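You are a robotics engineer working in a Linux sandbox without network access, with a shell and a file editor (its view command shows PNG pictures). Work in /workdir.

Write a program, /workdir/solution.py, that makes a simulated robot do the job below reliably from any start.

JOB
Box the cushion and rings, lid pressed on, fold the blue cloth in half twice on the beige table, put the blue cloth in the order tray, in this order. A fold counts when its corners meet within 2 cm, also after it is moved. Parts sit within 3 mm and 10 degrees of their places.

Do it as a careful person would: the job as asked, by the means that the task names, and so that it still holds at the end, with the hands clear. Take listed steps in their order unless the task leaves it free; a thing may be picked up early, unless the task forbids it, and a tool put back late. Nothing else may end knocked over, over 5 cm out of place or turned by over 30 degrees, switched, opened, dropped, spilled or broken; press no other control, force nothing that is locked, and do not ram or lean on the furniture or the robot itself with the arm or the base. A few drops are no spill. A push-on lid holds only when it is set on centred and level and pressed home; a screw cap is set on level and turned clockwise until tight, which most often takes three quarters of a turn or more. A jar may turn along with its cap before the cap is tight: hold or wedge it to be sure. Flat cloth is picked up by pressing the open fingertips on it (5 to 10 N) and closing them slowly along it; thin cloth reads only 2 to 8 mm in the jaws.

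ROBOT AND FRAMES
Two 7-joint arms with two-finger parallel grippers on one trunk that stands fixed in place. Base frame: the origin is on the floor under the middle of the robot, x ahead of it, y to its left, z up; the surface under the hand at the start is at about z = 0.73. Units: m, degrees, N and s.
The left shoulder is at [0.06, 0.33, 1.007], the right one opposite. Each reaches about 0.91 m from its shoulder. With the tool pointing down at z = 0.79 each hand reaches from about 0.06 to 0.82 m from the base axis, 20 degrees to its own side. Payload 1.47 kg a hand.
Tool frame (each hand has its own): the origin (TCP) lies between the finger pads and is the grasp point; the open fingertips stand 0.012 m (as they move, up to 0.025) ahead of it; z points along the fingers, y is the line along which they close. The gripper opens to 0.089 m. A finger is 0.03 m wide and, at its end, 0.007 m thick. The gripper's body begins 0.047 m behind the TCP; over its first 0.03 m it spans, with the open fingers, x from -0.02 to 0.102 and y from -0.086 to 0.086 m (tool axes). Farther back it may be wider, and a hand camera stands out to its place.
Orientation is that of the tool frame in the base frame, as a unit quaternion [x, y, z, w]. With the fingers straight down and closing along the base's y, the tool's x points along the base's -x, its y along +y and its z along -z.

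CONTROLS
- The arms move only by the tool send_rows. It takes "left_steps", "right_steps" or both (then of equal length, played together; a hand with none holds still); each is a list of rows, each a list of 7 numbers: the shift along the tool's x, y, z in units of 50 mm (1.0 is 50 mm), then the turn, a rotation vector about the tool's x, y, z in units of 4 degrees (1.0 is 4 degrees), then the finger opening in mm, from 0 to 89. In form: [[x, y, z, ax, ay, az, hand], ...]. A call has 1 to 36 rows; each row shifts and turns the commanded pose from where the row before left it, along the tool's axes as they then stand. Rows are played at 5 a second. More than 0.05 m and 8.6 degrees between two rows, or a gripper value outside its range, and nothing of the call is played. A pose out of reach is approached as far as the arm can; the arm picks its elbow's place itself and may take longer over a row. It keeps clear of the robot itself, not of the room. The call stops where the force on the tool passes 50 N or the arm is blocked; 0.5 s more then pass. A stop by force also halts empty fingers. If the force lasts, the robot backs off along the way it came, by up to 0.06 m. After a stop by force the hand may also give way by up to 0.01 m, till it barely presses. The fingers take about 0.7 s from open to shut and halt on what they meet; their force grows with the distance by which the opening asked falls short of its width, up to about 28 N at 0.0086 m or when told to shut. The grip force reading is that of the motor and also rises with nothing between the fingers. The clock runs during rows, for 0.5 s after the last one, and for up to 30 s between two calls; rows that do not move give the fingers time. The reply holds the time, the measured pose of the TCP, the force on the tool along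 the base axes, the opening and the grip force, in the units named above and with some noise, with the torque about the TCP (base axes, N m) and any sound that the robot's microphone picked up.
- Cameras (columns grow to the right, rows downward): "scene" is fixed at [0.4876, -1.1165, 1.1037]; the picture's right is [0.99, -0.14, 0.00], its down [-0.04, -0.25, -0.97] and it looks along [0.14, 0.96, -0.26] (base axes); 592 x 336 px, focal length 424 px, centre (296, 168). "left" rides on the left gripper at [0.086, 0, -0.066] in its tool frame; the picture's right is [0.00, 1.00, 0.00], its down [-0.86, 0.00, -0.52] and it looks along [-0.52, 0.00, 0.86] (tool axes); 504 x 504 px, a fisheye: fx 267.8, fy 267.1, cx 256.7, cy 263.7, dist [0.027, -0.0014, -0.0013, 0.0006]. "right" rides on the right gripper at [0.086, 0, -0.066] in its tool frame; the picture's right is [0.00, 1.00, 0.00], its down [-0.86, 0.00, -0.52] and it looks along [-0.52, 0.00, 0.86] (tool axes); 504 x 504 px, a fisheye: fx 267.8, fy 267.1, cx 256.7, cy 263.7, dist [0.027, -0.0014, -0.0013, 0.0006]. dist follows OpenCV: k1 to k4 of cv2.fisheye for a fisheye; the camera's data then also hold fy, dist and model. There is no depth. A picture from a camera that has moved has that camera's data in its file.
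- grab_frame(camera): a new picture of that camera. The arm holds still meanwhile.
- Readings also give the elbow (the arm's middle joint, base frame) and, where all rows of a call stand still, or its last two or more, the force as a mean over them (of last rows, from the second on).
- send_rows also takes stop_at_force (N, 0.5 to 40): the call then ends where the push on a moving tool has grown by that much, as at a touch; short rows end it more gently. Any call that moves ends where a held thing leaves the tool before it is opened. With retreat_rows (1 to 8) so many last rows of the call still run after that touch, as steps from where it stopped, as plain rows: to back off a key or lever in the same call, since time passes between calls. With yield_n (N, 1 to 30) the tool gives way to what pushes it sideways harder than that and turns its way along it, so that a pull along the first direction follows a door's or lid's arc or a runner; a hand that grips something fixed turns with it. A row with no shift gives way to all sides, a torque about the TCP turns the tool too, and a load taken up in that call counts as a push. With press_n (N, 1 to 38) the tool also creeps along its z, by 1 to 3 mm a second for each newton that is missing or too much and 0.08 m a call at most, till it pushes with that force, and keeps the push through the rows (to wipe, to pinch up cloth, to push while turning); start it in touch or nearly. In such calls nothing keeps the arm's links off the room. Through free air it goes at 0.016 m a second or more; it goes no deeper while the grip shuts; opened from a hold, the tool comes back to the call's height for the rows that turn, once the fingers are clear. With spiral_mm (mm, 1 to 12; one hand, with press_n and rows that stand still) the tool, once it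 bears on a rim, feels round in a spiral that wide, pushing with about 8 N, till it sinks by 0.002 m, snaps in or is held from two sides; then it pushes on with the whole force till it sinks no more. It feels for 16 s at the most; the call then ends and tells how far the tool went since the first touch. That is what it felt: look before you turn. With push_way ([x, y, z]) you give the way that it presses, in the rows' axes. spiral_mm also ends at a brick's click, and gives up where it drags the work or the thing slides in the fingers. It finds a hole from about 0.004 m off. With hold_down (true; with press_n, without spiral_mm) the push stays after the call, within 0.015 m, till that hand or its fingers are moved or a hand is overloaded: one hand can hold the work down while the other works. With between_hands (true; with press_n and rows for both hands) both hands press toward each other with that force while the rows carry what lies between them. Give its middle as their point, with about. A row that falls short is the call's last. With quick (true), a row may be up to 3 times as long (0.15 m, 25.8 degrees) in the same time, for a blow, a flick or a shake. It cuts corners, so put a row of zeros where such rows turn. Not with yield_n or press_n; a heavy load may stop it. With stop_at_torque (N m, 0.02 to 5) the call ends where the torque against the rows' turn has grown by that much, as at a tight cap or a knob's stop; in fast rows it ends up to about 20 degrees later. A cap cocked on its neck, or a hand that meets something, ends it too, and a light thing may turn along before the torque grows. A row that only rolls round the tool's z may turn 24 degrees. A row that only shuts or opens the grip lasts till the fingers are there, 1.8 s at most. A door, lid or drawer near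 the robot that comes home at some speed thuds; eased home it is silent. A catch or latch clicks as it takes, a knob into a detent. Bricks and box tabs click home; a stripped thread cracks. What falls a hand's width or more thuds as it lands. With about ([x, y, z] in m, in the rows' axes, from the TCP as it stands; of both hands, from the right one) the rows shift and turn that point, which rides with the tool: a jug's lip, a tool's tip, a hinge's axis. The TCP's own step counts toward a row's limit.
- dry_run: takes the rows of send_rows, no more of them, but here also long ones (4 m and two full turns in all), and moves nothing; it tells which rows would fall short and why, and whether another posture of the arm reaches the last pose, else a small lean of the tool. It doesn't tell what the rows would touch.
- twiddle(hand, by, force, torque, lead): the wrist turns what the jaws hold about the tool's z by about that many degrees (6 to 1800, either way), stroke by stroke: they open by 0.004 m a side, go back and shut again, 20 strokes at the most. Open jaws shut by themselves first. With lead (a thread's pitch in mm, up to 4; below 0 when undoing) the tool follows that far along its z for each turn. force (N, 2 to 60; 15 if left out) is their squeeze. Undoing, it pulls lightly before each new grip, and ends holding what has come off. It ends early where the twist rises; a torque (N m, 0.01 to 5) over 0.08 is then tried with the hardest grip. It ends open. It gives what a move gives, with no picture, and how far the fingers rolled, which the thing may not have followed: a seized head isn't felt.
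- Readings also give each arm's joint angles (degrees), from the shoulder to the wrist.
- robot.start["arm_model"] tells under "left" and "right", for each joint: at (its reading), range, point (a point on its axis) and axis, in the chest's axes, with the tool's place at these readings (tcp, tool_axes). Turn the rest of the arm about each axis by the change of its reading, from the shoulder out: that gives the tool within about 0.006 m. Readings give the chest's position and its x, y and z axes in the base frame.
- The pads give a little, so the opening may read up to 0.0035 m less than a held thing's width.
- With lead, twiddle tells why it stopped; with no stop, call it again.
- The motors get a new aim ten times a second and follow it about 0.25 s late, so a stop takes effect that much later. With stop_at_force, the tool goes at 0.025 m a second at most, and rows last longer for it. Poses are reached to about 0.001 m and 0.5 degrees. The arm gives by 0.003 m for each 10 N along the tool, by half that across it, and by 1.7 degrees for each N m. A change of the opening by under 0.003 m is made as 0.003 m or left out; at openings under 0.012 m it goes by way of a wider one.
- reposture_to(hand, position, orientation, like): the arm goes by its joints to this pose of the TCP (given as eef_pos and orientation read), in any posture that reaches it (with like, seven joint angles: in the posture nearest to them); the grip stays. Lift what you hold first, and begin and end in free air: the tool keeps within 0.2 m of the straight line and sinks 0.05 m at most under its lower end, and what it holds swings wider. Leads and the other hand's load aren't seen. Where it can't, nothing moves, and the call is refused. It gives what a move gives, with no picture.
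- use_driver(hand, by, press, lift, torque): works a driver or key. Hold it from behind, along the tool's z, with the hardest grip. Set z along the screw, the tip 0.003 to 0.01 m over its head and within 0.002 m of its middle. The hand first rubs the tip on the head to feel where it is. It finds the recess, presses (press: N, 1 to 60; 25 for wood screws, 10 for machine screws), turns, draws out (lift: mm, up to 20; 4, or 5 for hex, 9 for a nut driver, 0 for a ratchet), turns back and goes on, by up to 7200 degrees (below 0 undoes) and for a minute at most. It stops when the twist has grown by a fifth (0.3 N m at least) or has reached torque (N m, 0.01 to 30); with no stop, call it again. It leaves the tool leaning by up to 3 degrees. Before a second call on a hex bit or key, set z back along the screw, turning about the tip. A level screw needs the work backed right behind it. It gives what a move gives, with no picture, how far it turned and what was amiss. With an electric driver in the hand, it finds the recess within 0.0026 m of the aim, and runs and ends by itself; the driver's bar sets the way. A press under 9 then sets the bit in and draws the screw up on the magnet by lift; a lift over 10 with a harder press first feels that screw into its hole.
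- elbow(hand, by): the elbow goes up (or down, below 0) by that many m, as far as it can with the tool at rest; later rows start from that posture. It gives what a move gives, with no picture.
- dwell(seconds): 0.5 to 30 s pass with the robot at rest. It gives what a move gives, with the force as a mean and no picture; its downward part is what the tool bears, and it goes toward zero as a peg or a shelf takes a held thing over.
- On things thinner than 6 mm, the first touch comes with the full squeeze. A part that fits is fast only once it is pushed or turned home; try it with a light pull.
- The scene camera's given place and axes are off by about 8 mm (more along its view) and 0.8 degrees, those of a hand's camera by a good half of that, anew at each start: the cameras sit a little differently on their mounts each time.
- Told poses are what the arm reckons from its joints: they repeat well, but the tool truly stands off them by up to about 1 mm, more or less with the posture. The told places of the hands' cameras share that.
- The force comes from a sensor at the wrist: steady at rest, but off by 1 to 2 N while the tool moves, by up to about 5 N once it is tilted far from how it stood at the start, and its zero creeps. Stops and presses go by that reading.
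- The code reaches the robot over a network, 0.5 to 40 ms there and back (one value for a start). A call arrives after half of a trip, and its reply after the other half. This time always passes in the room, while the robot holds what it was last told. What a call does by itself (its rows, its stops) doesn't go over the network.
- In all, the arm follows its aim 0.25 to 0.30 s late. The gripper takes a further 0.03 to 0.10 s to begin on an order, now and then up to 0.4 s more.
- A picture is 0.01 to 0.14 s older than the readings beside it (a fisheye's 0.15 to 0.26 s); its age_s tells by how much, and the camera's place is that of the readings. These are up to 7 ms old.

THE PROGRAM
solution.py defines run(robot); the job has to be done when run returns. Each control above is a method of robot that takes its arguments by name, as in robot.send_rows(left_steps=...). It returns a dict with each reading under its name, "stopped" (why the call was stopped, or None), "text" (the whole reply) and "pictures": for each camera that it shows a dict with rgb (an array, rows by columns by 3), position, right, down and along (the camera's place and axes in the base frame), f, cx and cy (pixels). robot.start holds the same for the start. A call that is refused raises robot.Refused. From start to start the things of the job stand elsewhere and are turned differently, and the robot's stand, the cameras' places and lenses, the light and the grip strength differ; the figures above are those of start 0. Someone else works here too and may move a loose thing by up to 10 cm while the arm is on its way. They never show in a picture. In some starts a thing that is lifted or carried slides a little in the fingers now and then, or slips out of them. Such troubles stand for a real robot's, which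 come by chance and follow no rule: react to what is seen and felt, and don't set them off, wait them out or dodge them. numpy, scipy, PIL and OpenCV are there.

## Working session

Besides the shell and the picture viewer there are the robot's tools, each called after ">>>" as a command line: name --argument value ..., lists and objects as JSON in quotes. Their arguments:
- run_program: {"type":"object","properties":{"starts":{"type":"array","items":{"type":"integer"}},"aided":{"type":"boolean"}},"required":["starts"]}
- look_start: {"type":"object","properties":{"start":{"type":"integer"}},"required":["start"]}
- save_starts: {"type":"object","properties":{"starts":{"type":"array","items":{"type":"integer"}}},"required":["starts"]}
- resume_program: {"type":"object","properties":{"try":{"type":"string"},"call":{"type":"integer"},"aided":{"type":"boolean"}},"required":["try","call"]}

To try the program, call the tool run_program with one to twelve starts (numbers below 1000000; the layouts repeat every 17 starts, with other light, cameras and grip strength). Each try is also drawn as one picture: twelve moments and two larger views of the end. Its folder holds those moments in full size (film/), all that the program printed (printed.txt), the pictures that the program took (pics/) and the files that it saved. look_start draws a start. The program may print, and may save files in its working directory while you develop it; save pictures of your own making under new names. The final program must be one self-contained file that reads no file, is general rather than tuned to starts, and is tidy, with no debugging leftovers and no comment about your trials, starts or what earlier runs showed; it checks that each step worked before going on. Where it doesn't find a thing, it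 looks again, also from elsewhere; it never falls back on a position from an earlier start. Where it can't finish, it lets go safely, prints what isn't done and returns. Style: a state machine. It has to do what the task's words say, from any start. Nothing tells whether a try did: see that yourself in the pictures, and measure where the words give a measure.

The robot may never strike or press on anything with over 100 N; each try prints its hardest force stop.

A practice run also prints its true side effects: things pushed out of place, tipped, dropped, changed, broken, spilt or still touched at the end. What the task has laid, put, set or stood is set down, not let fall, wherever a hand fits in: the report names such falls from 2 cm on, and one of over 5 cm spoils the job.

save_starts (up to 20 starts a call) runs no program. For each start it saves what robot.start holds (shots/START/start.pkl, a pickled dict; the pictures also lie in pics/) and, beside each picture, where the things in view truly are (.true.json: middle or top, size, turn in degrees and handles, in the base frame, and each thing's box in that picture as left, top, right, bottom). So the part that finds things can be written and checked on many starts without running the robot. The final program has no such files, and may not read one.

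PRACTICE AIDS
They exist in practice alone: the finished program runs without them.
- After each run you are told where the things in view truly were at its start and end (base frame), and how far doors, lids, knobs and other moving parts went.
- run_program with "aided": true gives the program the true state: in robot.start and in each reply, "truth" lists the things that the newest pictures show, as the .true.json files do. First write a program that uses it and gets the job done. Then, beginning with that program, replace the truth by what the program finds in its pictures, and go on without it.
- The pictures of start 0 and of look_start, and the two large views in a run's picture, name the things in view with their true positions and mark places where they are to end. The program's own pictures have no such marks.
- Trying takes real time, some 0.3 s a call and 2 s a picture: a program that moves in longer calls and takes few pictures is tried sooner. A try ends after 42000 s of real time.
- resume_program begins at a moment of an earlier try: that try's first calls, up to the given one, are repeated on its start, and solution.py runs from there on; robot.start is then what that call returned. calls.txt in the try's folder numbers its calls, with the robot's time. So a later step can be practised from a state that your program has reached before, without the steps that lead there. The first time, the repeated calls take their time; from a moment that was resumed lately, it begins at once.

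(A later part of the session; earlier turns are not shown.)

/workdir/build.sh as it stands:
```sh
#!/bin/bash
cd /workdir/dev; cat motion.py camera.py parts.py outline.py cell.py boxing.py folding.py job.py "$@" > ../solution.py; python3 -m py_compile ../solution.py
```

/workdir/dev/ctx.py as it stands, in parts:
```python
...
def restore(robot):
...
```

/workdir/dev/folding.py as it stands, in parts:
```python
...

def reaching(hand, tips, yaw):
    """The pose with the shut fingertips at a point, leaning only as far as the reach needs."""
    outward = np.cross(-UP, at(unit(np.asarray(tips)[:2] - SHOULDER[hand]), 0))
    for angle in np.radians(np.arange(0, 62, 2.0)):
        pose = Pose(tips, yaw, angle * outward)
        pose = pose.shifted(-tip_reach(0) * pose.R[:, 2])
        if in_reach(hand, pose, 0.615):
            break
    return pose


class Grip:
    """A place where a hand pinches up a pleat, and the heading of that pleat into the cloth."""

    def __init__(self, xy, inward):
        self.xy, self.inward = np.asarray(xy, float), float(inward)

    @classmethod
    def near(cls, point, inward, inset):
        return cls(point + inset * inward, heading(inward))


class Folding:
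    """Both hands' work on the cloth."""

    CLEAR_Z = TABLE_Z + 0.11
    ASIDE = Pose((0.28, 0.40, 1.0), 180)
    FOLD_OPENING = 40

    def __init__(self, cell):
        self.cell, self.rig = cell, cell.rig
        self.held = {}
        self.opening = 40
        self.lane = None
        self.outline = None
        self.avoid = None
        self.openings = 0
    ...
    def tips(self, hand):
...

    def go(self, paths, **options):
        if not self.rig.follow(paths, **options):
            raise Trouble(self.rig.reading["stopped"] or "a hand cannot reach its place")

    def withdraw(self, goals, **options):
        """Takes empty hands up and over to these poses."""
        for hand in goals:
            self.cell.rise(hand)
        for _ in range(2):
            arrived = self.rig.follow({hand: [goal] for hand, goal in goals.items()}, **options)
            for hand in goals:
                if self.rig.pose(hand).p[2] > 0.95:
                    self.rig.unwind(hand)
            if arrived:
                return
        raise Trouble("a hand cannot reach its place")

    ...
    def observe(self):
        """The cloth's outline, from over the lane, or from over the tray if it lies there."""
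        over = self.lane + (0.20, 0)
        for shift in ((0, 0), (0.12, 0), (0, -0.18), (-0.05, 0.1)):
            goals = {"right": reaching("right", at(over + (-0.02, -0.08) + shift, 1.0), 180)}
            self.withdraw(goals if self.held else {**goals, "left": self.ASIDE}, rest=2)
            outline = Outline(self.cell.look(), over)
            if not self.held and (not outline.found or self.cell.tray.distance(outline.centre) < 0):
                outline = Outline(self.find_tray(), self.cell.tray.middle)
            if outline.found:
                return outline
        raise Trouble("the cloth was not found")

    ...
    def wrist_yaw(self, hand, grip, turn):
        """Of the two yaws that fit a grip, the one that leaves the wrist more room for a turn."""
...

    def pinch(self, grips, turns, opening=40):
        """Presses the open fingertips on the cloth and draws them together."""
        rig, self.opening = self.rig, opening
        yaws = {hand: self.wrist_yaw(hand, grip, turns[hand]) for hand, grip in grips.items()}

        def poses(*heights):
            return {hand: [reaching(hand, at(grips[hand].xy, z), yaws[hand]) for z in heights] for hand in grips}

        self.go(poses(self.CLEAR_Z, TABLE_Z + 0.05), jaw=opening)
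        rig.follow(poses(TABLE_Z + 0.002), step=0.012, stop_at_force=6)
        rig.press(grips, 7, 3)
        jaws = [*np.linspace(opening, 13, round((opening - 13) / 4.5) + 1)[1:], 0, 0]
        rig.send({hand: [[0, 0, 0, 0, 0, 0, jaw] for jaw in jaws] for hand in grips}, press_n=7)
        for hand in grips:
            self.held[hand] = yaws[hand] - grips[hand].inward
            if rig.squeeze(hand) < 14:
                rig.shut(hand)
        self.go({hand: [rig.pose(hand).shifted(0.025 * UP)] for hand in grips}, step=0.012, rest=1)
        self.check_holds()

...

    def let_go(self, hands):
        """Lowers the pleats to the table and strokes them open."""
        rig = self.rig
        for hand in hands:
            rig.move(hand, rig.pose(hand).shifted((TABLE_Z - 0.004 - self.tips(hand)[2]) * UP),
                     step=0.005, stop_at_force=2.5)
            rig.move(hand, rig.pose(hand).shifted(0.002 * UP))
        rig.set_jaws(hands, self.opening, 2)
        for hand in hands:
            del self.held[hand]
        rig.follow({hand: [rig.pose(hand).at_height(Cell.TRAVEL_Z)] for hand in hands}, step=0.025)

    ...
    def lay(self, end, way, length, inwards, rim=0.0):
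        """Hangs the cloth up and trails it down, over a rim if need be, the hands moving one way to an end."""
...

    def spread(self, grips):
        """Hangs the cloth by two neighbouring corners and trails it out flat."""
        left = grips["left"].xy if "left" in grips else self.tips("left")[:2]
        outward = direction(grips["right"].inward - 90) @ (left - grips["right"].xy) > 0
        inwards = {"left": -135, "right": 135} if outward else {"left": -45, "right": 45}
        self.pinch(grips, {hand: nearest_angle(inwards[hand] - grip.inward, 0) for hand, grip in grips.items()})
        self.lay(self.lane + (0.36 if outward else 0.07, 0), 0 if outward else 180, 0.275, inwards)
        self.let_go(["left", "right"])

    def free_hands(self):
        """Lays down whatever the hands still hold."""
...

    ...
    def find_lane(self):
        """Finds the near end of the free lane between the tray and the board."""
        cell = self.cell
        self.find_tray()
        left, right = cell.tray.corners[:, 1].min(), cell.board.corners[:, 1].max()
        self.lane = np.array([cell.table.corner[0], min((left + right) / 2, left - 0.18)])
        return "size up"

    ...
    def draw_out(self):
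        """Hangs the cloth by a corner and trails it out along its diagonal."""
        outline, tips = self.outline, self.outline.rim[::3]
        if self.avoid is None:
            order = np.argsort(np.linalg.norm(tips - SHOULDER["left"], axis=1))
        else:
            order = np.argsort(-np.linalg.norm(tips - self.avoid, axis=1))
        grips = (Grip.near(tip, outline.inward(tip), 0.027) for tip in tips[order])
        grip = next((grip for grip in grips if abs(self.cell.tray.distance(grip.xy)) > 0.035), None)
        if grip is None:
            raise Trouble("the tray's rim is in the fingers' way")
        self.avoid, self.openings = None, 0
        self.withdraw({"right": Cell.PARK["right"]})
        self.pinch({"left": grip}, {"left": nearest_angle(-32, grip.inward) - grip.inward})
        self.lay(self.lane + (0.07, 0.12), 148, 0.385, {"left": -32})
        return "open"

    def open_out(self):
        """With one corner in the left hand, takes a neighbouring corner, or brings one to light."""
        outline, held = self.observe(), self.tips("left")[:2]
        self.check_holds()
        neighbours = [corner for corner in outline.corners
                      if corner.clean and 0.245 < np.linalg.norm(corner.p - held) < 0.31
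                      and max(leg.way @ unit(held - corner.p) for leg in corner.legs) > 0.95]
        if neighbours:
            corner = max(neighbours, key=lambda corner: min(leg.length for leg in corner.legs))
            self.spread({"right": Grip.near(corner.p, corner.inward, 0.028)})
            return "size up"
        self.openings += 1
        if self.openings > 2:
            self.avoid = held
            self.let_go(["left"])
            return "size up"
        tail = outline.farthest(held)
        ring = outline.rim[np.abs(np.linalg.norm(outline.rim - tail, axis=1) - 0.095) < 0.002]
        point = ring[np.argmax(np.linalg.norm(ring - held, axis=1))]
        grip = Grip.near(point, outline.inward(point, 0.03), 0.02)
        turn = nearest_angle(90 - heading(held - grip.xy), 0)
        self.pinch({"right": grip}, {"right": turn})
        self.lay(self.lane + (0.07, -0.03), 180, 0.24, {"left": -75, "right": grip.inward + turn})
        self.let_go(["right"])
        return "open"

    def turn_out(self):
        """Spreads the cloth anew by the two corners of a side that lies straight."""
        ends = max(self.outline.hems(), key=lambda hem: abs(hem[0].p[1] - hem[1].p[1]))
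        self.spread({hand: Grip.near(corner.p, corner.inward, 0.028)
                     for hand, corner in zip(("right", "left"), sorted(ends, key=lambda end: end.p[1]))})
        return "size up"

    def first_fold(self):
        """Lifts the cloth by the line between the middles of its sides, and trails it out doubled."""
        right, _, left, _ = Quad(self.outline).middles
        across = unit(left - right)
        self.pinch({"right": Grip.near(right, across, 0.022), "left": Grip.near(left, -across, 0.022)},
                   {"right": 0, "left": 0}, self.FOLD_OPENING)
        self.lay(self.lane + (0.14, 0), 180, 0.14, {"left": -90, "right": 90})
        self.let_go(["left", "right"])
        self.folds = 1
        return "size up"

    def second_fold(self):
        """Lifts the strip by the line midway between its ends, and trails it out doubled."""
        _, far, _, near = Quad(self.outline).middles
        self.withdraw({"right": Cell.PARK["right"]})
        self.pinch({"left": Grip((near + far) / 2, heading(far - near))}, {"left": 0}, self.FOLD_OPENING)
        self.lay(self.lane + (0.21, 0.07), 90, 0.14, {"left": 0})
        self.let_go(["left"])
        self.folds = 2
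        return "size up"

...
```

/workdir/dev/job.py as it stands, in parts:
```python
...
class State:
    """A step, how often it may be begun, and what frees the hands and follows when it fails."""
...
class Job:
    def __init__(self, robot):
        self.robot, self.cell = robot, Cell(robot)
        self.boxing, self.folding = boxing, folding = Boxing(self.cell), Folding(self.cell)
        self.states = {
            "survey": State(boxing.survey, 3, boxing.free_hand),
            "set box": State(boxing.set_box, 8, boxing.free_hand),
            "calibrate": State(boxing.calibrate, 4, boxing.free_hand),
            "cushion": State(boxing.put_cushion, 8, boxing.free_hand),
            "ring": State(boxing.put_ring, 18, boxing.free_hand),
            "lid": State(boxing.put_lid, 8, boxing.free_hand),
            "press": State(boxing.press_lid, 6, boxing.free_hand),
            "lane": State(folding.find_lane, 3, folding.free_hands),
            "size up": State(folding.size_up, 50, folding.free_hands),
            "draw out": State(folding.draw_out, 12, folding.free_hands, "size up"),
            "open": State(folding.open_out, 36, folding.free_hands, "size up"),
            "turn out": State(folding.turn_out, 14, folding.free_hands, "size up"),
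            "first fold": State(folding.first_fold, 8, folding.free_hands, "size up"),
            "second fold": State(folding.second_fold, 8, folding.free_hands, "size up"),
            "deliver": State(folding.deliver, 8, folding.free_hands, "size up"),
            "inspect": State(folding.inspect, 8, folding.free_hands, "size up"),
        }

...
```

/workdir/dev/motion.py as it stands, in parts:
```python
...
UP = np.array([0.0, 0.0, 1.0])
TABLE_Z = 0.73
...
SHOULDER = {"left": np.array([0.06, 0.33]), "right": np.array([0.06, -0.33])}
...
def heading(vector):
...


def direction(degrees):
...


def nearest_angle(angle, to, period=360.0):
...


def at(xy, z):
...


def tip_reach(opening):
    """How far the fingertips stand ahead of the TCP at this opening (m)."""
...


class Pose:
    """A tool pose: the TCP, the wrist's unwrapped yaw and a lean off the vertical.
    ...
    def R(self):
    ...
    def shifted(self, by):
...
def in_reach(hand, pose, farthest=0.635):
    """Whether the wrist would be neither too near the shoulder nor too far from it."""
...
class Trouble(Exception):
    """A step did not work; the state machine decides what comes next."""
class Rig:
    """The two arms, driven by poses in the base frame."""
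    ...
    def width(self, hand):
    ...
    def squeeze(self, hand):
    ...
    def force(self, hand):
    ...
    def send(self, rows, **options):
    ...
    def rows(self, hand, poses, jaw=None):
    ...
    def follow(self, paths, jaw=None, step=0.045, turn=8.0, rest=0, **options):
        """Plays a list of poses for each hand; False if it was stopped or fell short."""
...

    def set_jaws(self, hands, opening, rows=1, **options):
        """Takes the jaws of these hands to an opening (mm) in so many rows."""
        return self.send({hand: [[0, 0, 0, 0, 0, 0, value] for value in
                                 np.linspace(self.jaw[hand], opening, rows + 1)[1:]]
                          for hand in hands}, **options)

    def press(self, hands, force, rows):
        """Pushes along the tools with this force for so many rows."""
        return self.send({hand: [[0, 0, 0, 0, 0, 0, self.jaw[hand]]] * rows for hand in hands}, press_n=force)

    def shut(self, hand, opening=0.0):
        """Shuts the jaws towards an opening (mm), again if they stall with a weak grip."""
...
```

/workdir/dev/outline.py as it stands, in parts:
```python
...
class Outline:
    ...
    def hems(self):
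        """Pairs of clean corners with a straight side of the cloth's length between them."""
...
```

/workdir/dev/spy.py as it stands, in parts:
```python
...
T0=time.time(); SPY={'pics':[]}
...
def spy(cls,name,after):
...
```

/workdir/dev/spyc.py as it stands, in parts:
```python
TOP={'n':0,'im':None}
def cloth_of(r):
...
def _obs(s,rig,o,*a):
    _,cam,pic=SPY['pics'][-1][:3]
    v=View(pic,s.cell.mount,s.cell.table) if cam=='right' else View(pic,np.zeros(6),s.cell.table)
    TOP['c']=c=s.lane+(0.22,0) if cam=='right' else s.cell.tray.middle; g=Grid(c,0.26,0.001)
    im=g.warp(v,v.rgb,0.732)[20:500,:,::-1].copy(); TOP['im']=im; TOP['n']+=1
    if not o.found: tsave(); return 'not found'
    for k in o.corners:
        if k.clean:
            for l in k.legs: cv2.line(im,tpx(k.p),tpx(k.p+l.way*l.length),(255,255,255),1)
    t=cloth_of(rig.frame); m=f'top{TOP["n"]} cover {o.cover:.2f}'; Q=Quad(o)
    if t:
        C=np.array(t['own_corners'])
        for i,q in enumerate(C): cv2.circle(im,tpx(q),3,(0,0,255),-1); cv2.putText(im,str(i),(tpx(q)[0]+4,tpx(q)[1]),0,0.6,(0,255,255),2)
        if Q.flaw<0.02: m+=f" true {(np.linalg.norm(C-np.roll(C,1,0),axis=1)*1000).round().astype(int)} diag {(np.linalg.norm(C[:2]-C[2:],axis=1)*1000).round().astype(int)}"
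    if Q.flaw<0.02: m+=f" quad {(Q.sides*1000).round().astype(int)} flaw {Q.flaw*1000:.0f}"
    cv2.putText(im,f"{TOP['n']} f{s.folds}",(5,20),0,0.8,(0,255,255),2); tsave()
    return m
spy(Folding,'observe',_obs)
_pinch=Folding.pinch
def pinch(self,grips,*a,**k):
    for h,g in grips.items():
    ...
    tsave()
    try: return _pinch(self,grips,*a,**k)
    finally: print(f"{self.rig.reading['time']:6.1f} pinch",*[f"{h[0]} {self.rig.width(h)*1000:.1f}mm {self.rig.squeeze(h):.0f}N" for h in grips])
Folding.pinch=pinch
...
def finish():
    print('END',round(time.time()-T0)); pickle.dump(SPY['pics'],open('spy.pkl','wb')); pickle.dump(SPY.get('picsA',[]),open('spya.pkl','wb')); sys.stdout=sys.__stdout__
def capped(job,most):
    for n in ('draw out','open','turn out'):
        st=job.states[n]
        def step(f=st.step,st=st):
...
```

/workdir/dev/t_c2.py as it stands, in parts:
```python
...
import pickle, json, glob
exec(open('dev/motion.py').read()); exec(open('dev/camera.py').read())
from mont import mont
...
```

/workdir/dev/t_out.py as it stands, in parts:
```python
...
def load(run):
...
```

View /workdir/v/a.png

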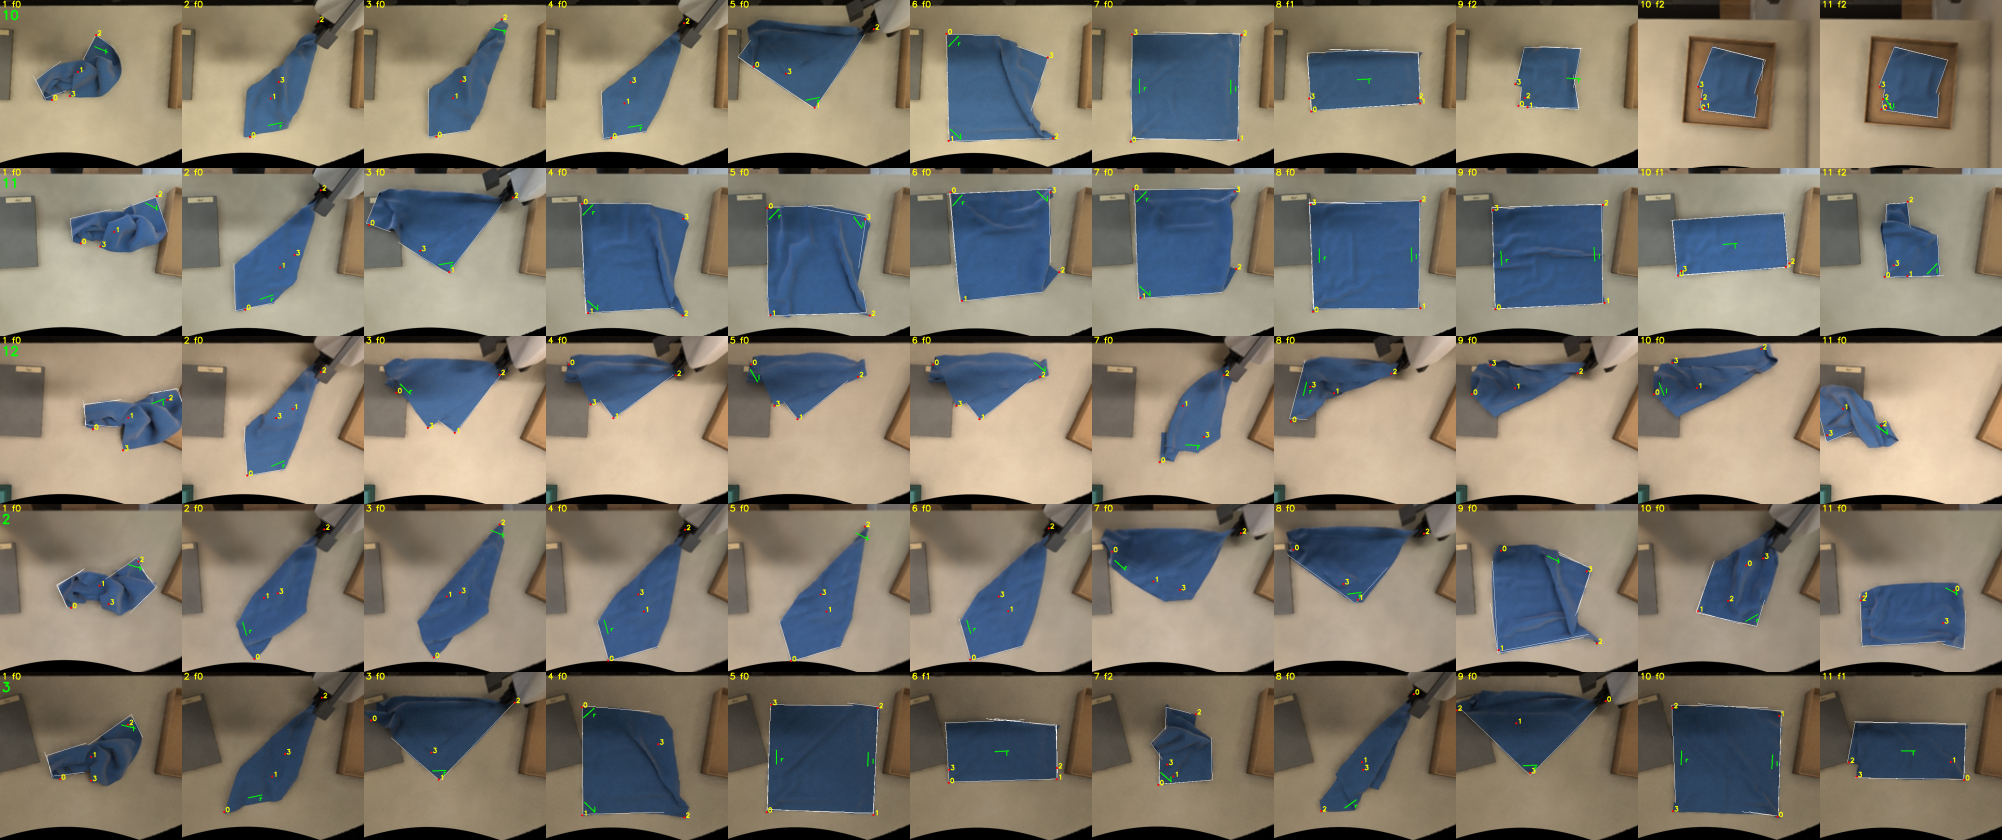

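View /workdir/v/b.png

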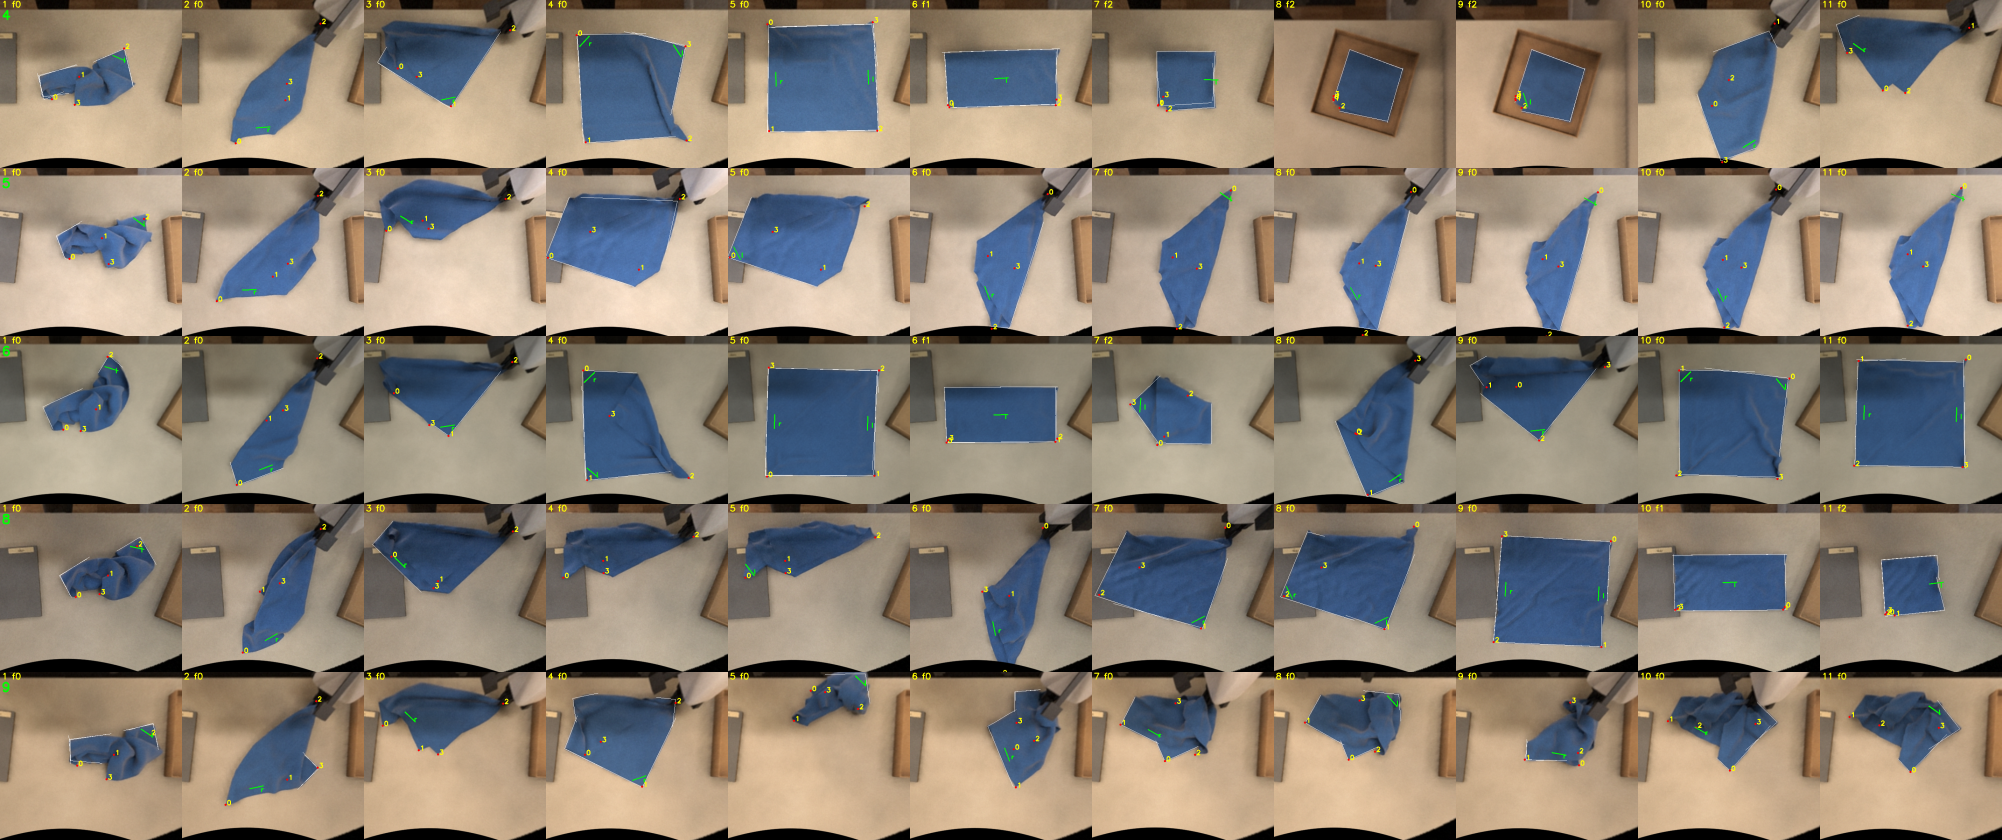

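```bash
cd /workdir && tail -n 22 runs/029_start4/log.txt | cut -c1-170; python3 - <<'E'
import json,glob
for s in range(0,17,2):
    f=sorted(glob.glob(f'shots/{s}/pics/*scene*.true.json'))[0]; T=json.load(open(f)); T=T if isinstance(T,list) else T.get('things',T)
    c=[t for t in T if t['name']=='blue cloth'][0]; tr=[t for t in T if t['name']=='order tray'][0]; tb=[t for t in T if t['name']=='beige table'][0]
    print(s,{k:v for k,v in c.items() if k in('size',)},tr.get('top',tr.get('centre')),tr['yaw'],tb['top'])
print(c.keys())
E
grep -h "observe.*true" runs/029*/log.txt | cut -c8-130 | sort -k4,4 | awk '{$1="";$2="";print}' | head -40
```

```text
size up
  trouble: the cloth was not found
size up
  trouble: the cloth was not found
size up
  trouble: the cloth was not found
size up
  trouble: the cloth was not found
size up
  trouble: the cloth was not found
size up
  trouble: the cloth was not found
size up
  trouble: the cloth was not found
size up
  trouble: the cloth was not found
size up
  trouble: the cloth was not found
size up
  trouble: the cloth was not found
not done: the step 'size up' and all that follows it
END 6363
0 {} [0.431, 0.35, 0.734] -103.0 [0.596, 0.052, 0.73]
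2 {} [0.48, 0.528, 0.734] -116.0 [0.696, 0.202, 0.73]
4 {} [0.432, 0.491, 0.734] -107.0 [0.646, 0.152, 0.73]
6 {} [0.442, 0.418, 0.734] -122.0 [0.646, 0.102, 0.73]
8 {} [0.529, 0.445, 0.734] -113.0 [0.696, 0.152, 0.73]
10 {} [0.383, 0.49, 0.734] -94.0 [0.596, 0.152, 0.73]
12 {} [0.418, 0.262, 0.734] -116.0 [0.596, 0.002, 0.73]
14 {} [0.432, 0.451, 0.734] -100.0 [0.646, 0.152, 0.73]
16 {} [0.443, 0.501, 0.734] -86.0 [0.646, 0.152, 0.73]
dict_keys(['name', 'centre', 'corners', 'top_z', 'own_corners', 'lies_open', 'box'])
  cover 0.24 true [ 57 130 158 231] diag [248 91] quad [229 118 218 87] flaw 20
  cover 0.26 true [ 98 181 153 73] diag [38 91] quad [ 95 174 176 185] flaw 16
  cover 0.27 true [ 74 132 161 229] diag [257 76] quad [223 118 231 107] flaw 17
  cover 0.28 true [ 94 179 150 71] diag [36 89] quad [ 96 174 189 196] flaw 18
  cover 0.29 true [ 9 18 27 8] diag [10 25] quad [161 164 159 156] flaw 6
  cover 0.30 true [161 199 68 24] diag [169 89] quad [190 229 89 176] flaw 20
  cover 0.30 true [27 2 30 42] diag [30 29] quad [168 161 161 164] flaw 13
  cover 0.30 true [ 8 4 28 38] diag [32 12] quad [175 167 157 161] flaw 17
  cover 0.31 true [162 199 62 26] diag [169 84] quad [194 231 90 182] flaw 18
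  cover 0.31 true [113 147 173 235] diag [318 71] quad [197 348 18 266] flaw 14
  cover 0.31 true [63 27 29 47] diag [31 75] quad [169 162 174 164] flaw 11
  cover 0.32 true [65 15 27 38] diag [31 64] quad [183 162 168 160] flaw 11
  cover 0.52 true [138 199 279 298] diag [350 63] quad [100 221 267 371] flaw 17
  cover 0.54 true [ 16 314 5 306] diag [309 310] quad [158 314 146 319] flaw 6
  cover 0.56 true [ 16 310 14 310] diag [320 300] quad [158 318 156 319] flaw 8
  cover 0.56 true [ 11 311 10 312] diag [316 307] quad [157 312 158 318] flaw 5
  cover 0.56 true [310 7 304 17] diag [308 307] quad [159 311 157 319] flaw 9
  cover 0.56 true [ 39 312 17 310] diag [307 317] quad [170 310 150 319] flaw 13
  cover 0.57 true [306 9 308 9] diag [313 301] quad [159 318 160 317] flaw 5
  cover 0.57 true [ 98 262 11 244] diag [267 242] quad [168 295 177 296] flaw 18
  cover 0.57 true [307 64 291 47] diag [333 272] quad [161 316 157 328] flaw 14
  cover 0.57 true [174 233 268 272] diag [376 61] quad [ 91 249 279 368] flaw 15
  cover 0.59 true [ 58 300 271 220] diag [166 344] quad [143 220 276 324] flaw 14
  cover 0.59 true [ 61 188 277 299] diag [339 129] quad [130 232 270 329] flaw 12
  cover 0.59 true [ 38 309 33 308] diag [312 309] quad [175 310 161 317] flaw 9
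  cover 0.60 true [ 94 210 282 282] diag [360 127] quad [117 254 276 329] flaw 11
  cover 0.61 true [200 260 309 278] diag [415 80] quad [ 97 287 322 346] flaw 11
  cover 0.62 true [164 266 282 307] diag [419 103] quad [ 94 278 285 361] flaw 15
  cover 0.80 true [271 297 306 139] diag [408 248] quad [200 327 267 305] flaw 12
  cover 0.89 true [242 309 292 222] diag [430 297] quad [310 293 287 248] flaw 14
  cover 0.92 true [290 311 285 221] diag [371 406] quad [310 267 294 280] flaw 19
  cover 0.97 true [292 311 277 304] diag [425 413] quad [278 307 287 312] flaw 8
  cover 0.98 true [289 316 300 290] diag [426 419] quad [303 280 290 313] flaw 11
  cover 0.99 true [295 299 302 304] diag [427 421] quad [294 313 282 300] flaw 15
  cover 0.99 true [283 313 280 314] diag [428 415] quad [287 306 286 314] flaw 5
  cover 1.03 true [300 288 306 295] diag [432 408] quad [308 292 300 315] flaw 10
  cover 1.03 true [306 308 300 313] diag [439 429] quad [297 304 305 306] flaw 10
  cover 1.04 true [307 306 299 310] diag [440 424] quad [304 313 299 303] flaw 8
  cover 1.04 true [301 305 309 310] diag [437 429] quad [300 317 303 299] flaw 8
  cover 1.04 true [307 305 306 304] diag [435 430] quad [297 304 312 308] flaw 7
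```

```bash
cd /workdir && ls runs/029_start4/film | tr '\n' ' '; rm -f v/a.png; python3 - <<'E'
import glob,cv2
from mont import mont
F=[cv2.imread(f) for f in sorted(glob.glob('runs/029_start4/top*.png'))[10:]]+[cv2.imread(f) for f in sorted(glob.glob('runs/029_start4/film/*.png'))[-3:]]
F=[cv2.resize(f,None,fx=300/f.shape[0],fy=300/f.shape[0]) for f in F]
import numpy as np
cv2.imwrite('v/a.png',np.hstack(F)[:,:2400])
E
```

```text
00_0s.png 01_48s.png 02_86s.png 03_141s.png 04_243s.png 05_388s.png 06_538s.png 07_737s.png 08_910s.png 09_1124s.png 10_1316s.png 11_1592s.png 
```

View /workdir/v/a.png

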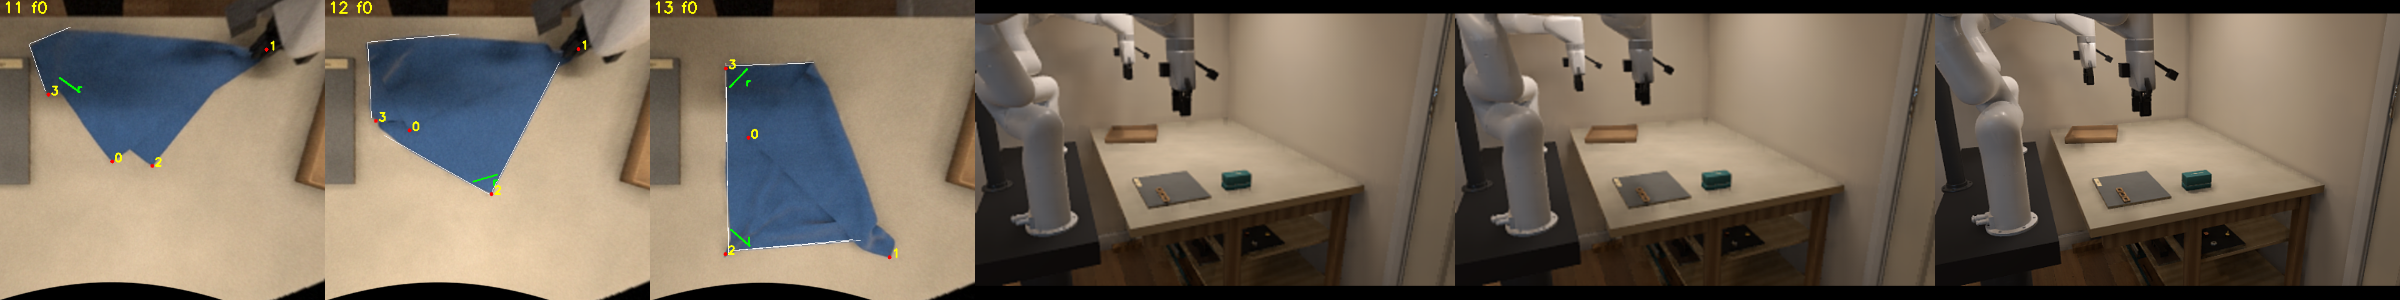

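```bash
cd /workdir && grep -n -A12 "top13" runs/029_start4/log.txt | cut -c1-220; grep -n "lane" runs/029_start4/log.txt | cut -c1-200; grep -h -B3 -A1 "trouble" runs/029_start{9,12}/log.txt | grep -E "send" | cut -c1-260 | head -12
```

```text
124: 589.8 observe top13 cover 0.66
125-turn out
126- 607.5 shut w 0.0019 F 19.6
127- 610.9 shut w 0.0023 F 27.7
128- 612.2 pinch r 1.9mm 19N l 2.3mm 27N
129-  trouble: the cloth is not between the fingers
130-size up
131-  trouble: the cloth was not found
132-size up
133-  trouble: the cloth was not found
134-size up
135-  trouble: the cloth was not found
136-size up
62:lane
64: 186.8 find_lane lane [0.242 0.133] tray [0.44  0.496] [0.121 0.12 ] 73.7 true [0.432, 0.491, 0.734] 73.0
 326.0 send {'the left forearm leant on something, up to 27 N': '', 'stopped in row 15 (left hand)': 'the arm was blocked (forearm on something outside); the commanded pose is now the measured one'} stopped in row 15 (left hand): the arm was blocked (forearm o
 327.8 send {'the left forearm leant on something, up to 64 N': '', 'hardest press of base, trunk or arm so far': '63 N', 'stopped in row 4 (left hand)': 'the arm was blocked (forearm on something outside); the commanded pose is now the measured one'} stopped 
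 425.6 send {'hardest press of base, trunk or arm so far': '63 N'} 
 426.9 send {'hardest press of base, trunk or arm so far': '63 N'} 
 428.2 send {'hardest press of base, trunk or arm so far': '63 N'} 
 524.7 send {'hardest press of base, trunk or arm so far': '63 N'} 
 526.1 send {'hardest press of base, trunk or arm so far': '63 N'} 
 527.4 send {'hardest press of base, trunk or arm so far': '63 N'} 
 571.5 send {'hardest press of base, trunk or arm so far': '63 N'} 
 572.9 send {'hardest press of base, trunk or arm so far': '63 N'} 
 573.8 send {'hardest press of base, trunk or arm so far': '63 N'} 
 315.5 send {'the left forearm leant on something, up to 65 N': '', 'hardest press of base, trunk or arm so far': '55 N', 'stopped in row 4 (left hand)': 'the arm was blocked (forearm on something outside); the commanded pose is now the measured one'} stopped 
```

```bash
cd /workdir && cp dev/folding.py dev/old_folding_029.txt && python3 - <<'E'
import re
p='dev/motion.py'; s=open(p).read()
s=s.replace('''    def set_jaws(self''','''    def lift_elbow(self, hand):
        """Brings the elbow back over the line from shoulder to hand if it has swung aside."""
        elbow = np.array(self.reading[hand + "_elbow"])[:2] - SHOULDER[hand]
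        if abs(elbow @ direction(heading(self.pose(hand).p[:2] - SHOULDER[hand]) + 90)) > 0.08:
            self.reading = self.robot.elbow(hand=hand, by=0.3)

    def set_jaws(self''')
s=s.replace('''    def press(self, hands, force, rows):
        """Pushes along the tools with this force for so many rows."""
        return self.send({hand: [[0, 0, 0, 0, 0, 0, self.jaw[hand]]] * rows for hand in hands}, press_n=force)''',
'''    def press(self, hands, force, rows, **options):
        """Pushes along the tools with this force for so many rows."""
        return self.send({hand: [[0, 0, 0, 0, 0, 0, self.jaw[hand]]] * rows for hand in hands},
                         press_n=force, **options)''')
open(p,'w').write(s)

p='dev/folding.py'; s=open(p).read()
a=s.index('def reaching'); b=s.index('class Grip')
s=s[:a]+'''def leaning(hand, tips, yaw, way, most, farthest):
    """The pose with the shut fingertips at a point, leaning one way only as far as the reach needs."""
    for angle in np.radians(np.arange(0, most + 1, 2.0)):
        pose = Pose(tips, yaw, angle * np.cross(-UP, at(direction(way), 0)))
        pose = pose.shifted(-tip_reach(0) * pose.R[:, 2])
        if in_reach(hand, pose, farthest):
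            return pose
    return None


def reaching(hand, tips, yaw):
    outward = heading(np.asarray(tips)[:2] - SHOULDER[hand])
    pose = leaning(hand, tips, yaw, outward, 70, 0.615)
    if pose is None:
        raise Trouble(f"the {hand} hand cannot reach its place")
    return pose


def pinching(hand, tips, yaw):
    """Like reaching, but with both fingertips at one height wherever that can be done."""
    outward = heading(np.asarray(tips)[:2] - SHOULDER[hand])
    return leaning(hand, tips, yaw, nearest_angle(yaw, outward, 180), 20, 0.63) or reaching(hand, tips, yaw)


'''+s[b:]
s=s.replace('''    ASIDE = Pose((0.28, 0.40, 1.0), 180)
    FOLD_OPENING = 40
''','''    ASIDE = Pose((0.42, 0.37, 1.03), 180)
    PINCH_N = 11
''')
s=s.replace('''    def go(self, paths, **options):
        if not''','''    def go(self, paths, **options):
        for hand in paths:
            self.rig.lift_elbow(hand)
        if not''')
s=s.replace('''        for _ in range(2):
            arrived = self.rig.follow(''','''        for _ in range(2):
            for hand in goals:
                self.rig.lift_elbow(hand)
            arrived = self.rig.follow(''')
s=s.replace("over = self.lane + (0.20, 0)","over = self.lane + (0.16, 0)")
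a=s.index('    def pinch(self'); b=s.index('    def let_go')
s=s[:a]+'''    def pinch(self, grips, turns, opening=40, thickness=0.0015):
        """Presses the open fingertips evenly on the cloth and draws them together."""
        rig, self.opening = self.rig, opening
        yaws = {hand: self.wrist_yaw(hand, grip, turns[hand]) for hand, grip in grips.items()}
        down = {hand: pinching(hand, at(grips[hand].xy, TABLE_Z + 0.002), yaws[hand]) for hand in grips}
        self.go({hand: [reaching(hand, at(grips[hand].xy, self.CLEAR_Z), yaws[hand]), down[hand].shifted(0.045 * UP)]
                 for hand in grips}, jaw=opening)
        rig.follow({hand: [down[hand]] for hand in grips}, step=0.012, stop_at_force=6)
        rig.press(grips, self.PINCH_N, 3)
        rig.press(grips, self.PINCH_N, 5, yield_n=1)
        jaws = [*np.linspace(opening, 13, round((opening - 13) / 4.5) + 1)[1:], 0, 0]
        rig.send({hand: [[0, 0, 0, 0, 0, 0, jaw] for jaw in jaws] for hand in grips}, press_n=self.PINCH_N)
        for hand in grips:
            self.held[hand] = yaws[hand] - grips[hand].inward
            if rig.squeeze(hand) < 14:
                rig.shut(hand)
        if min(rig.width(hand) for hand in grips) < thickness:
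            raise Missed("the cloth is not between the fingers")
        self.go({hand: [rig.pose(hand).shifted(0.025 * UP)] for hand in grips}, step=0.012, rest=1)
        self.check_holds()

    def check_holds(self):
        if not all(self.rig.width(hand) > 0.0015 for hand in self.held):
            raise Missed("the cloth is not between the fingers")

'''+s[b:]
s=s.replace('''class Grip:''','''class Missed(Trouble):
    """A hand does not hold the cloth as it should."""


class Grip:''')
s=s.replace('''        self.lay(self.lane + (0.36 if outward else 0.07, 0), 0 if outward else 180, 0.275, inwards)''',
'''        self.lay(self.lane + (0.35 if outward else 0.02, 0), 0 if outward else 180, 0.275, inwards)''')
s=s.replace('''        self.lane = np.array([cell.table.corner[0], min((left + right) / 2, left - 0.18)])''',
'''        self.lane = np.array([max(cell.table.corner[0] + 0.08, 0.33), min((left + right) / 2, left - 0.18)])''')
s=s.replace('''nearest_angle(-32, grip.inward) - grip.inward})
        self.lay(self.lane + (0.07, 0.12), 148, 0.385, {"left": -32})''','''nearest_angle(-40, grip.inward) - grip.inward})
        self.lay(self.lane + (0.01, 0.13), 140, 0.385, {"left": -40})''')
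s=s.replace('''        self.pinch({"right": grip}, {"right": turn})
        self.lay(self.lane + (0.07, -0.03), 180, 0.24, {"left": -75, "right": grip.inward + turn})
        self.let_go(["right"])
        return "open"
''','''        self.pinch({"right": grip}, {"right": turn})
        self.lay(self.lane + (0.02, -0.03), 180, 0.24, {"left": -75, "right": grip.inward + turn})
        self.let_go(["right"])
        return "open"

    def free_right_hand(self):
        """After a miss of the right hand alone, the left one keeps its corner."""
        if self.rig.width("left") > 0.0015 and self.tips("left")[2] < TABLE_Z + 0.03 and self.openings <= 3:
            self.openings += 0.5
            self.let_go([hand for hand in self.held if hand == "right"])
        else:
            self.free_hands()
''')
s=s.replace('''        outline, held = self.observe(), self.tips("left")[:2]
        self.check_holds()''','''        if not self.held:
            return "size up"
        outline, held = self.observe(), self.tips("left")[:2]
        self.check_holds()''')
a=s.index('        ends = max(self.outline.hems()'); b=s.index('    def first_fold')
s=s[:a]+'''        def awkward(grips):
            """Grows with the hands' lean, with a cloth laid away from the robot, and with crossed arms."""
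            leans = [np.linalg.norm(pinching(hand, at(grip.xy, TABLE_Z), grip.inward).lean) for hand, grip in grips.items()]
            return sum(leans) + 0.15 * self.faces_out(grips) + 5 * max(0, grips["right"].xy[1] - grips["left"].xy[1])

        choices = [{hand: Grip.near(corner.p, corner.inward, 0.028) for hand, corner in zip(hands, hem)}
                   for hem in self.outline.hems() for hands in (("right", "left"), ("left", "right"))]
        self.spread(min(choices, key=awkward))
        return "size up"

'''+s[b:]
s=s.replace('''    def spread(self, grips):
        """Hangs the cloth by two neighbouring corners and trails it out flat."""
        left = grips["left"].xy if "left" in grips else self.tips("left")[:2]
        outward = direction(grips["right"].inward - 90) @ (left - grips["right"].xy) > 0
''','''    def faces_out(self, grips):
        """Whether the cloth, held by these corners, has to be trailed away from the robot."""
        left = grips["left"].xy if "left" in grips else self.tips("left")[:2]
        return bool(direction(grips["right"].inward - 90) @ (left - grips["right"].xy) > 0)

    def spread(self, grips):
        """Hangs the cloth by two neighbouring corners and trails it out flat."""
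        outward = self.faces_out(grips)
''')
s=s.replace('''{"right": 0, "left": 0}, self.FOLD_OPENING)
        self.lay(self.lane + (0.14, 0), 180''','''{"right": 0, "left": 0}, thickness=0.002)
        self.lay(self.lane + (0.08, 0), 180''')
s=s.replace('''{"left": 0}, self.FOLD_OPENING)
        self.lay(self.lane + (0.21, 0.07), 90''','''{"left": 0}, thickness=0.003)
        self.lay(self.lane + (0.15, 0.07), 90''')
open(p,'w').write(s)
p='dev/job.py'; s=open(p).read()
s=s.replace('''State(folding.open_out, 36, folding.free_hands, "size up")''','''State(folding.open_out, 48, folding.free_right_hand)''')
open(p,'w').write(s)
E
cat dev/mkctx.py dev/full.py
```

```text
import glob,re,json,numpy as np
D={}
for r in sorted(glob.glob('/workdir/runs/*/log.txt')):
    log=open(r).read(); m=re.search(r'CTX (.*)',log); l=re.search(r'lane \[(.*?)\] tray \[(.*?)\] \[(.*?)\] (\S+)',log)
    j=glob.glob(r[:-7]+'pics/000_scene.json')
    if m and l and j:
        f=lambda s:[float(x) for x in s.split()]
        D[tuple(np.round(json.load(open(j[0]))['position'],3).tolist())]=(eval(m.group(1)),f(l.group(1)),f(l.group(2)),f(l.group(3)),float(l.group(4)))
open('/workdir/dev/ctx.py','w').write('CTX='+repr(D)+'''
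def restore(robot):
    sys.stdout=open('log.txt','w',1)
    job=Job(robot); cell,F=job.cell,job.folding
    p=np.array(robot.grab_frame(camera='scene')['pictures']['scene']['position'])
    c,lane,tm,th,ty=CTX[min(CTX,key=lambda k:np.linalg.norm(p-k))]
    cell.mount=np.array(c[0]); cell.table.colour=np.array(c[1],np.float32); cell.table.corner=np.array(c[2]); cell.board=Patch(*c[3])
    cell.tray=Patch(tm,2*th[0],2*th[1],ty); F.lane=np.array(lane)
    print('CTX',repr(c)); print(f'lane {F.lane} tray {np.array(tm)} {np.array(th)} {ty}')
    return job
''')
print(len(D))
def run(robot):
    sys.stdout=open('log.txt','w',1)
    job=Job(robot); capped(job,11)
    Folding.FOLD_OPENING=[40,30][int(abs(robot.start['pictures']['scene']['position'][0])*10000)%2]; print('FOLD_OPENING',Folding.FOLD_OPENING)
    try: job.run()
    finally: finish()
```

```bash
cd /workdir && python3 - <<'E'
p='dev/folding.py'; s=open(p).read()
a=s.index('        for hand in grips:\n            self.held[hand] = yaws'); b=s.index('        self.go({hand: [rig.pose(hand).shifted(0.025 * UP)]')
s=s[:a]+'''        for hand in grips:
            if rig.squeeze(hand) < 14:
                rig.shut(hand)
        if min(rig.width(hand) for hand in grips) < thickness:
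            rig.send({hand: [[0, 0, 0, 0, 0, 0, jaw] for jaw in np.linspace(13, opening + 3, 7)] for hand in grips},
                     press_n=self.PINCH_N)
            raise Trouble("the pinch has missed the cloth, or a layer of it")
        self.held.update({hand: yaws[hand] - grip.inward for hand, grip in grips.items()})
'''+s[b:]
s=s.replace('''class Missed(Trouble):
    """A hand does not hold the cloth as it should."""


''','').replace('raise Missed(','raise Trouble(')
s=s.replace('''            self.let_go([hand for hand in self.held if hand == "right"])
''','''            if "right" in self.held:
                self.let_go(["right"])
''')
open(p,'w').write(s)
p='dev/mkctx.py'; s=open(p).read()
s=s.replace("F.lane=np.array(lane)","F.lane=np.array([max(c[2][0]+0.08,0.33),lane[1]])")
open(p,'w').write(s)
p='dev/spyc.py'; s=open(p).read()
s=s.replace('''    try: return _pinch(self,grips,*a,**k)
''','''    rec(self.rig,'before',grips={h:(g.xy,g.inward) for h,g in grips.items()})
    try:
        _pinch(self,grips,*a,**k); rec(self.rig,'pinched')
''')
s=s.replace('''*[f"{h[0]} {self.rig.width(h)*1000:.1f}mm {self.rig.squeeze(h):.0f}N" for h in grips])''','''*[f"{h[0]} {LAST['w'].get(h,0)*1000:.1f}>{self.rig.width(h)*1000:.1f}mm {self.rig.squeeze(h):.0f}N {LAST['lev'].get(h,'')}" for h in grips])''')
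s=s.replace('''_pinch=Folding.pinch''','''REC=[]; LAST={'state':'','w':{},'lev':{},'m0':{},'ey':0}
def rec(rig,tag,**k):
    if LAST['state'] not in ('first_fold','second_fold','deliver'): return
    fr=rig.robot.grab_frame(camera='scene'); t=cloth_of(fr)
    REC.append(dict(k,t=rig.reading['time'],state=LAST['state'],tag=tag,top=TOP['n'],C=np.array(t['own_corners']) if t else None,im=fr['pictures']['scene']['rgb'],
                    tips={h:rig.pose(h).p+0.025*rig.pose(h).R[:,2] for h in SHOULDER},yaw={h:rig.pose(h).yaw for h in SHOULDER},w={h:rig.width(h) for h in SHOULDER}))
for _n in ('hang','lay','let_go'): spy(Folding,_n,lambda s,rig,r,*a,n=_n:rec(rig,n))
def _state(n):
    f=getattr(Folding,n)
    def g(self):
        LAST['state']=n; LAST['ey']=0
        try: return f(self)
        finally:
            LAST['state']=''
            if LAST['ey']>0.42: print(f"   elbow y up to {LAST['ey']:.3f}")
    setattr(Folding,n,g)
for _n in ('size_up','draw_out','open_out','turn_out','first_fold','second_fold','deliver'): _state(_n)
def _bal(rig,h):
    R=rig.pose(h).R; f=R.T@(rig.force(h)-LAST['m0'][h][0]); m=R.T@(np.array(rig.reading[h+'_moment'])-LAST['m0'][h][1])
    return f"{(m[0]+0.024*f[1])/(0.0235*max(3,-f[2])):+.1f}/{np.degrees(R.T@rig.pose(h).lean)[0]:.1f}"
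_snd=Rig.send
def snd(self,rows,**o):
    if o.get('stop_at_force')==6: LAST['m0']={h:(self.force(h),np.array(self.reading[h+'_moment'])) for h in rows}; LAST['lev']={h:'' for h in rows}
    r=_snd(self,rows,**o); LAST['ey']=max(LAST['ey'],self.reading['left_elbow'][1])
    if o.get('press_n')==Folding.PINCH_N:
        for h in rows:
            if rows[h][-1][6]==0: LAST['w'][h]=self.width(h)
            elif rows[h][0][6]==rows[h][-1][6] and h in LAST['m0']: LAST['lev'][h]+=' '+_bal(self,h)
    return r
Rig.send=snd
_le=Rig.lift_elbow
def le(self,h):
    a=self.reading; _le(self,h)
    if self.reading is not a: print(f"{self.reading['time']:6.1f} elbow {h} {a[h+'_elbow']} -> {self.reading[h+'_elbow']} tcp {np.round(a[h+'_eef_pos'],2)}")
Rig.lift_elbow=le
_pinch=Folding.pinch''')
s=s.replace("pickle.dump(SPY['pics'],open('spy.pkl','wb'));","pickle.dump(SPY['pics'],open('spy.pkl','wb')); pickle.dump(REC,open('rec.pkl','wb'));")
a=s.index('def capped')
s=s[:a]+'''def capped(job,minutes):
    for n in ('draw out','turn out','size up'):
        st=job.states[n]
        def step(f=st.step,st=st,n=n):
            if time.time()-T0>60*minutes and (n!='size up' or not job.folding.folds):
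                st.tries=0; raise Trouble('out of time')
            return f()
        st.step=step
'''
s=s.replace("TOP['c']=c=s.lane+(0.22,0)","TOP['c']=c=s.lane+(0.16,0)")
open(p,'w').write(s)
E
python3 dev/mkctx.py; cat > dev/r1.py <<'E'
def run(robot):
    job=restore(robot); capped(job,14)
    try: job.run('size up')
    finally: finish()
E
cat > rec.py <<'E'
import sys,glob,pickle,numpy as np,itertools
for r in sorted(glob.glob(f'runs/{sys.argv[1]}*/rec.pkl')):
    R=pickle.load(open(r,'rb')); line=''
    for e in R:
        C=e['C']
        if e['tag']=='before':
            if line: print(line)
            line=f"{r.split('/')[1][9:]:>6} top{e['top']} {e['state'][:6]}"; pairs=None
            if C is None: continue
            if e['state']=='first_fold':
                o=np.argsort(C[:,1]); pairs=[tuple(sorted(p,key=lambda i:C[i,0])) for p in (o[:2],o[2:])]
                g=e['grips']; line+=' off '+str([int(round(1000*(np.linalg.norm(C[b,:2]-g[h][0])-np.linalg.norm(C[a,:2]-g[h][0])))) for (a,b),h in zip(pairs,('right','left'))])+' len '+str([int(1000*np.linalg.norm(C[a]-C[b])) for a,b in pairs])
            elif e['state']=='second_fold':
                o=np.argsort(C[:,1]); rt=sorted(o[:2],key=lambda i:C[i,2]); lf=sorted(o[2:],key=lambda i:(i-rt[0])%2==0); order=[lf[0],lf[1],rt[1],rt[0]]; pairs=[(order[0],k) for k in order[1:]]
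            else: pairs=[(order[0],k) for k in order[1:]] if 'order' in dir() else [(0,1),(0,2),(0,3)]
            if e['state']!='deliver': continue
        if C is None or pairs is None: continue
        if e['tag']=='pinched': line+=' w '+'/'.join(f'{1000*w:.1f}' for w in e['w'].values() if w<0.02); continue
        if e['tag']=='lay': continue
        line+=f" | {e['tag'][:4]} "+' '.join(','.join(str(int(round(v))) for v in 1000*(C[b]-C[a])[:3 if e['tag']=='hang' else 2]) for a,b in pairs)
        if e['tag']=='let_go' and e['state']!='first_fold': line+=f" MAX {max(np.linalg.norm(a-b) for a,b in itertools.combinations(C,2))*1000:.0f}"
    if line: print(line)
E
./build.sh spy.py spyc.py ctx.py r1.py
```

```text
13
```

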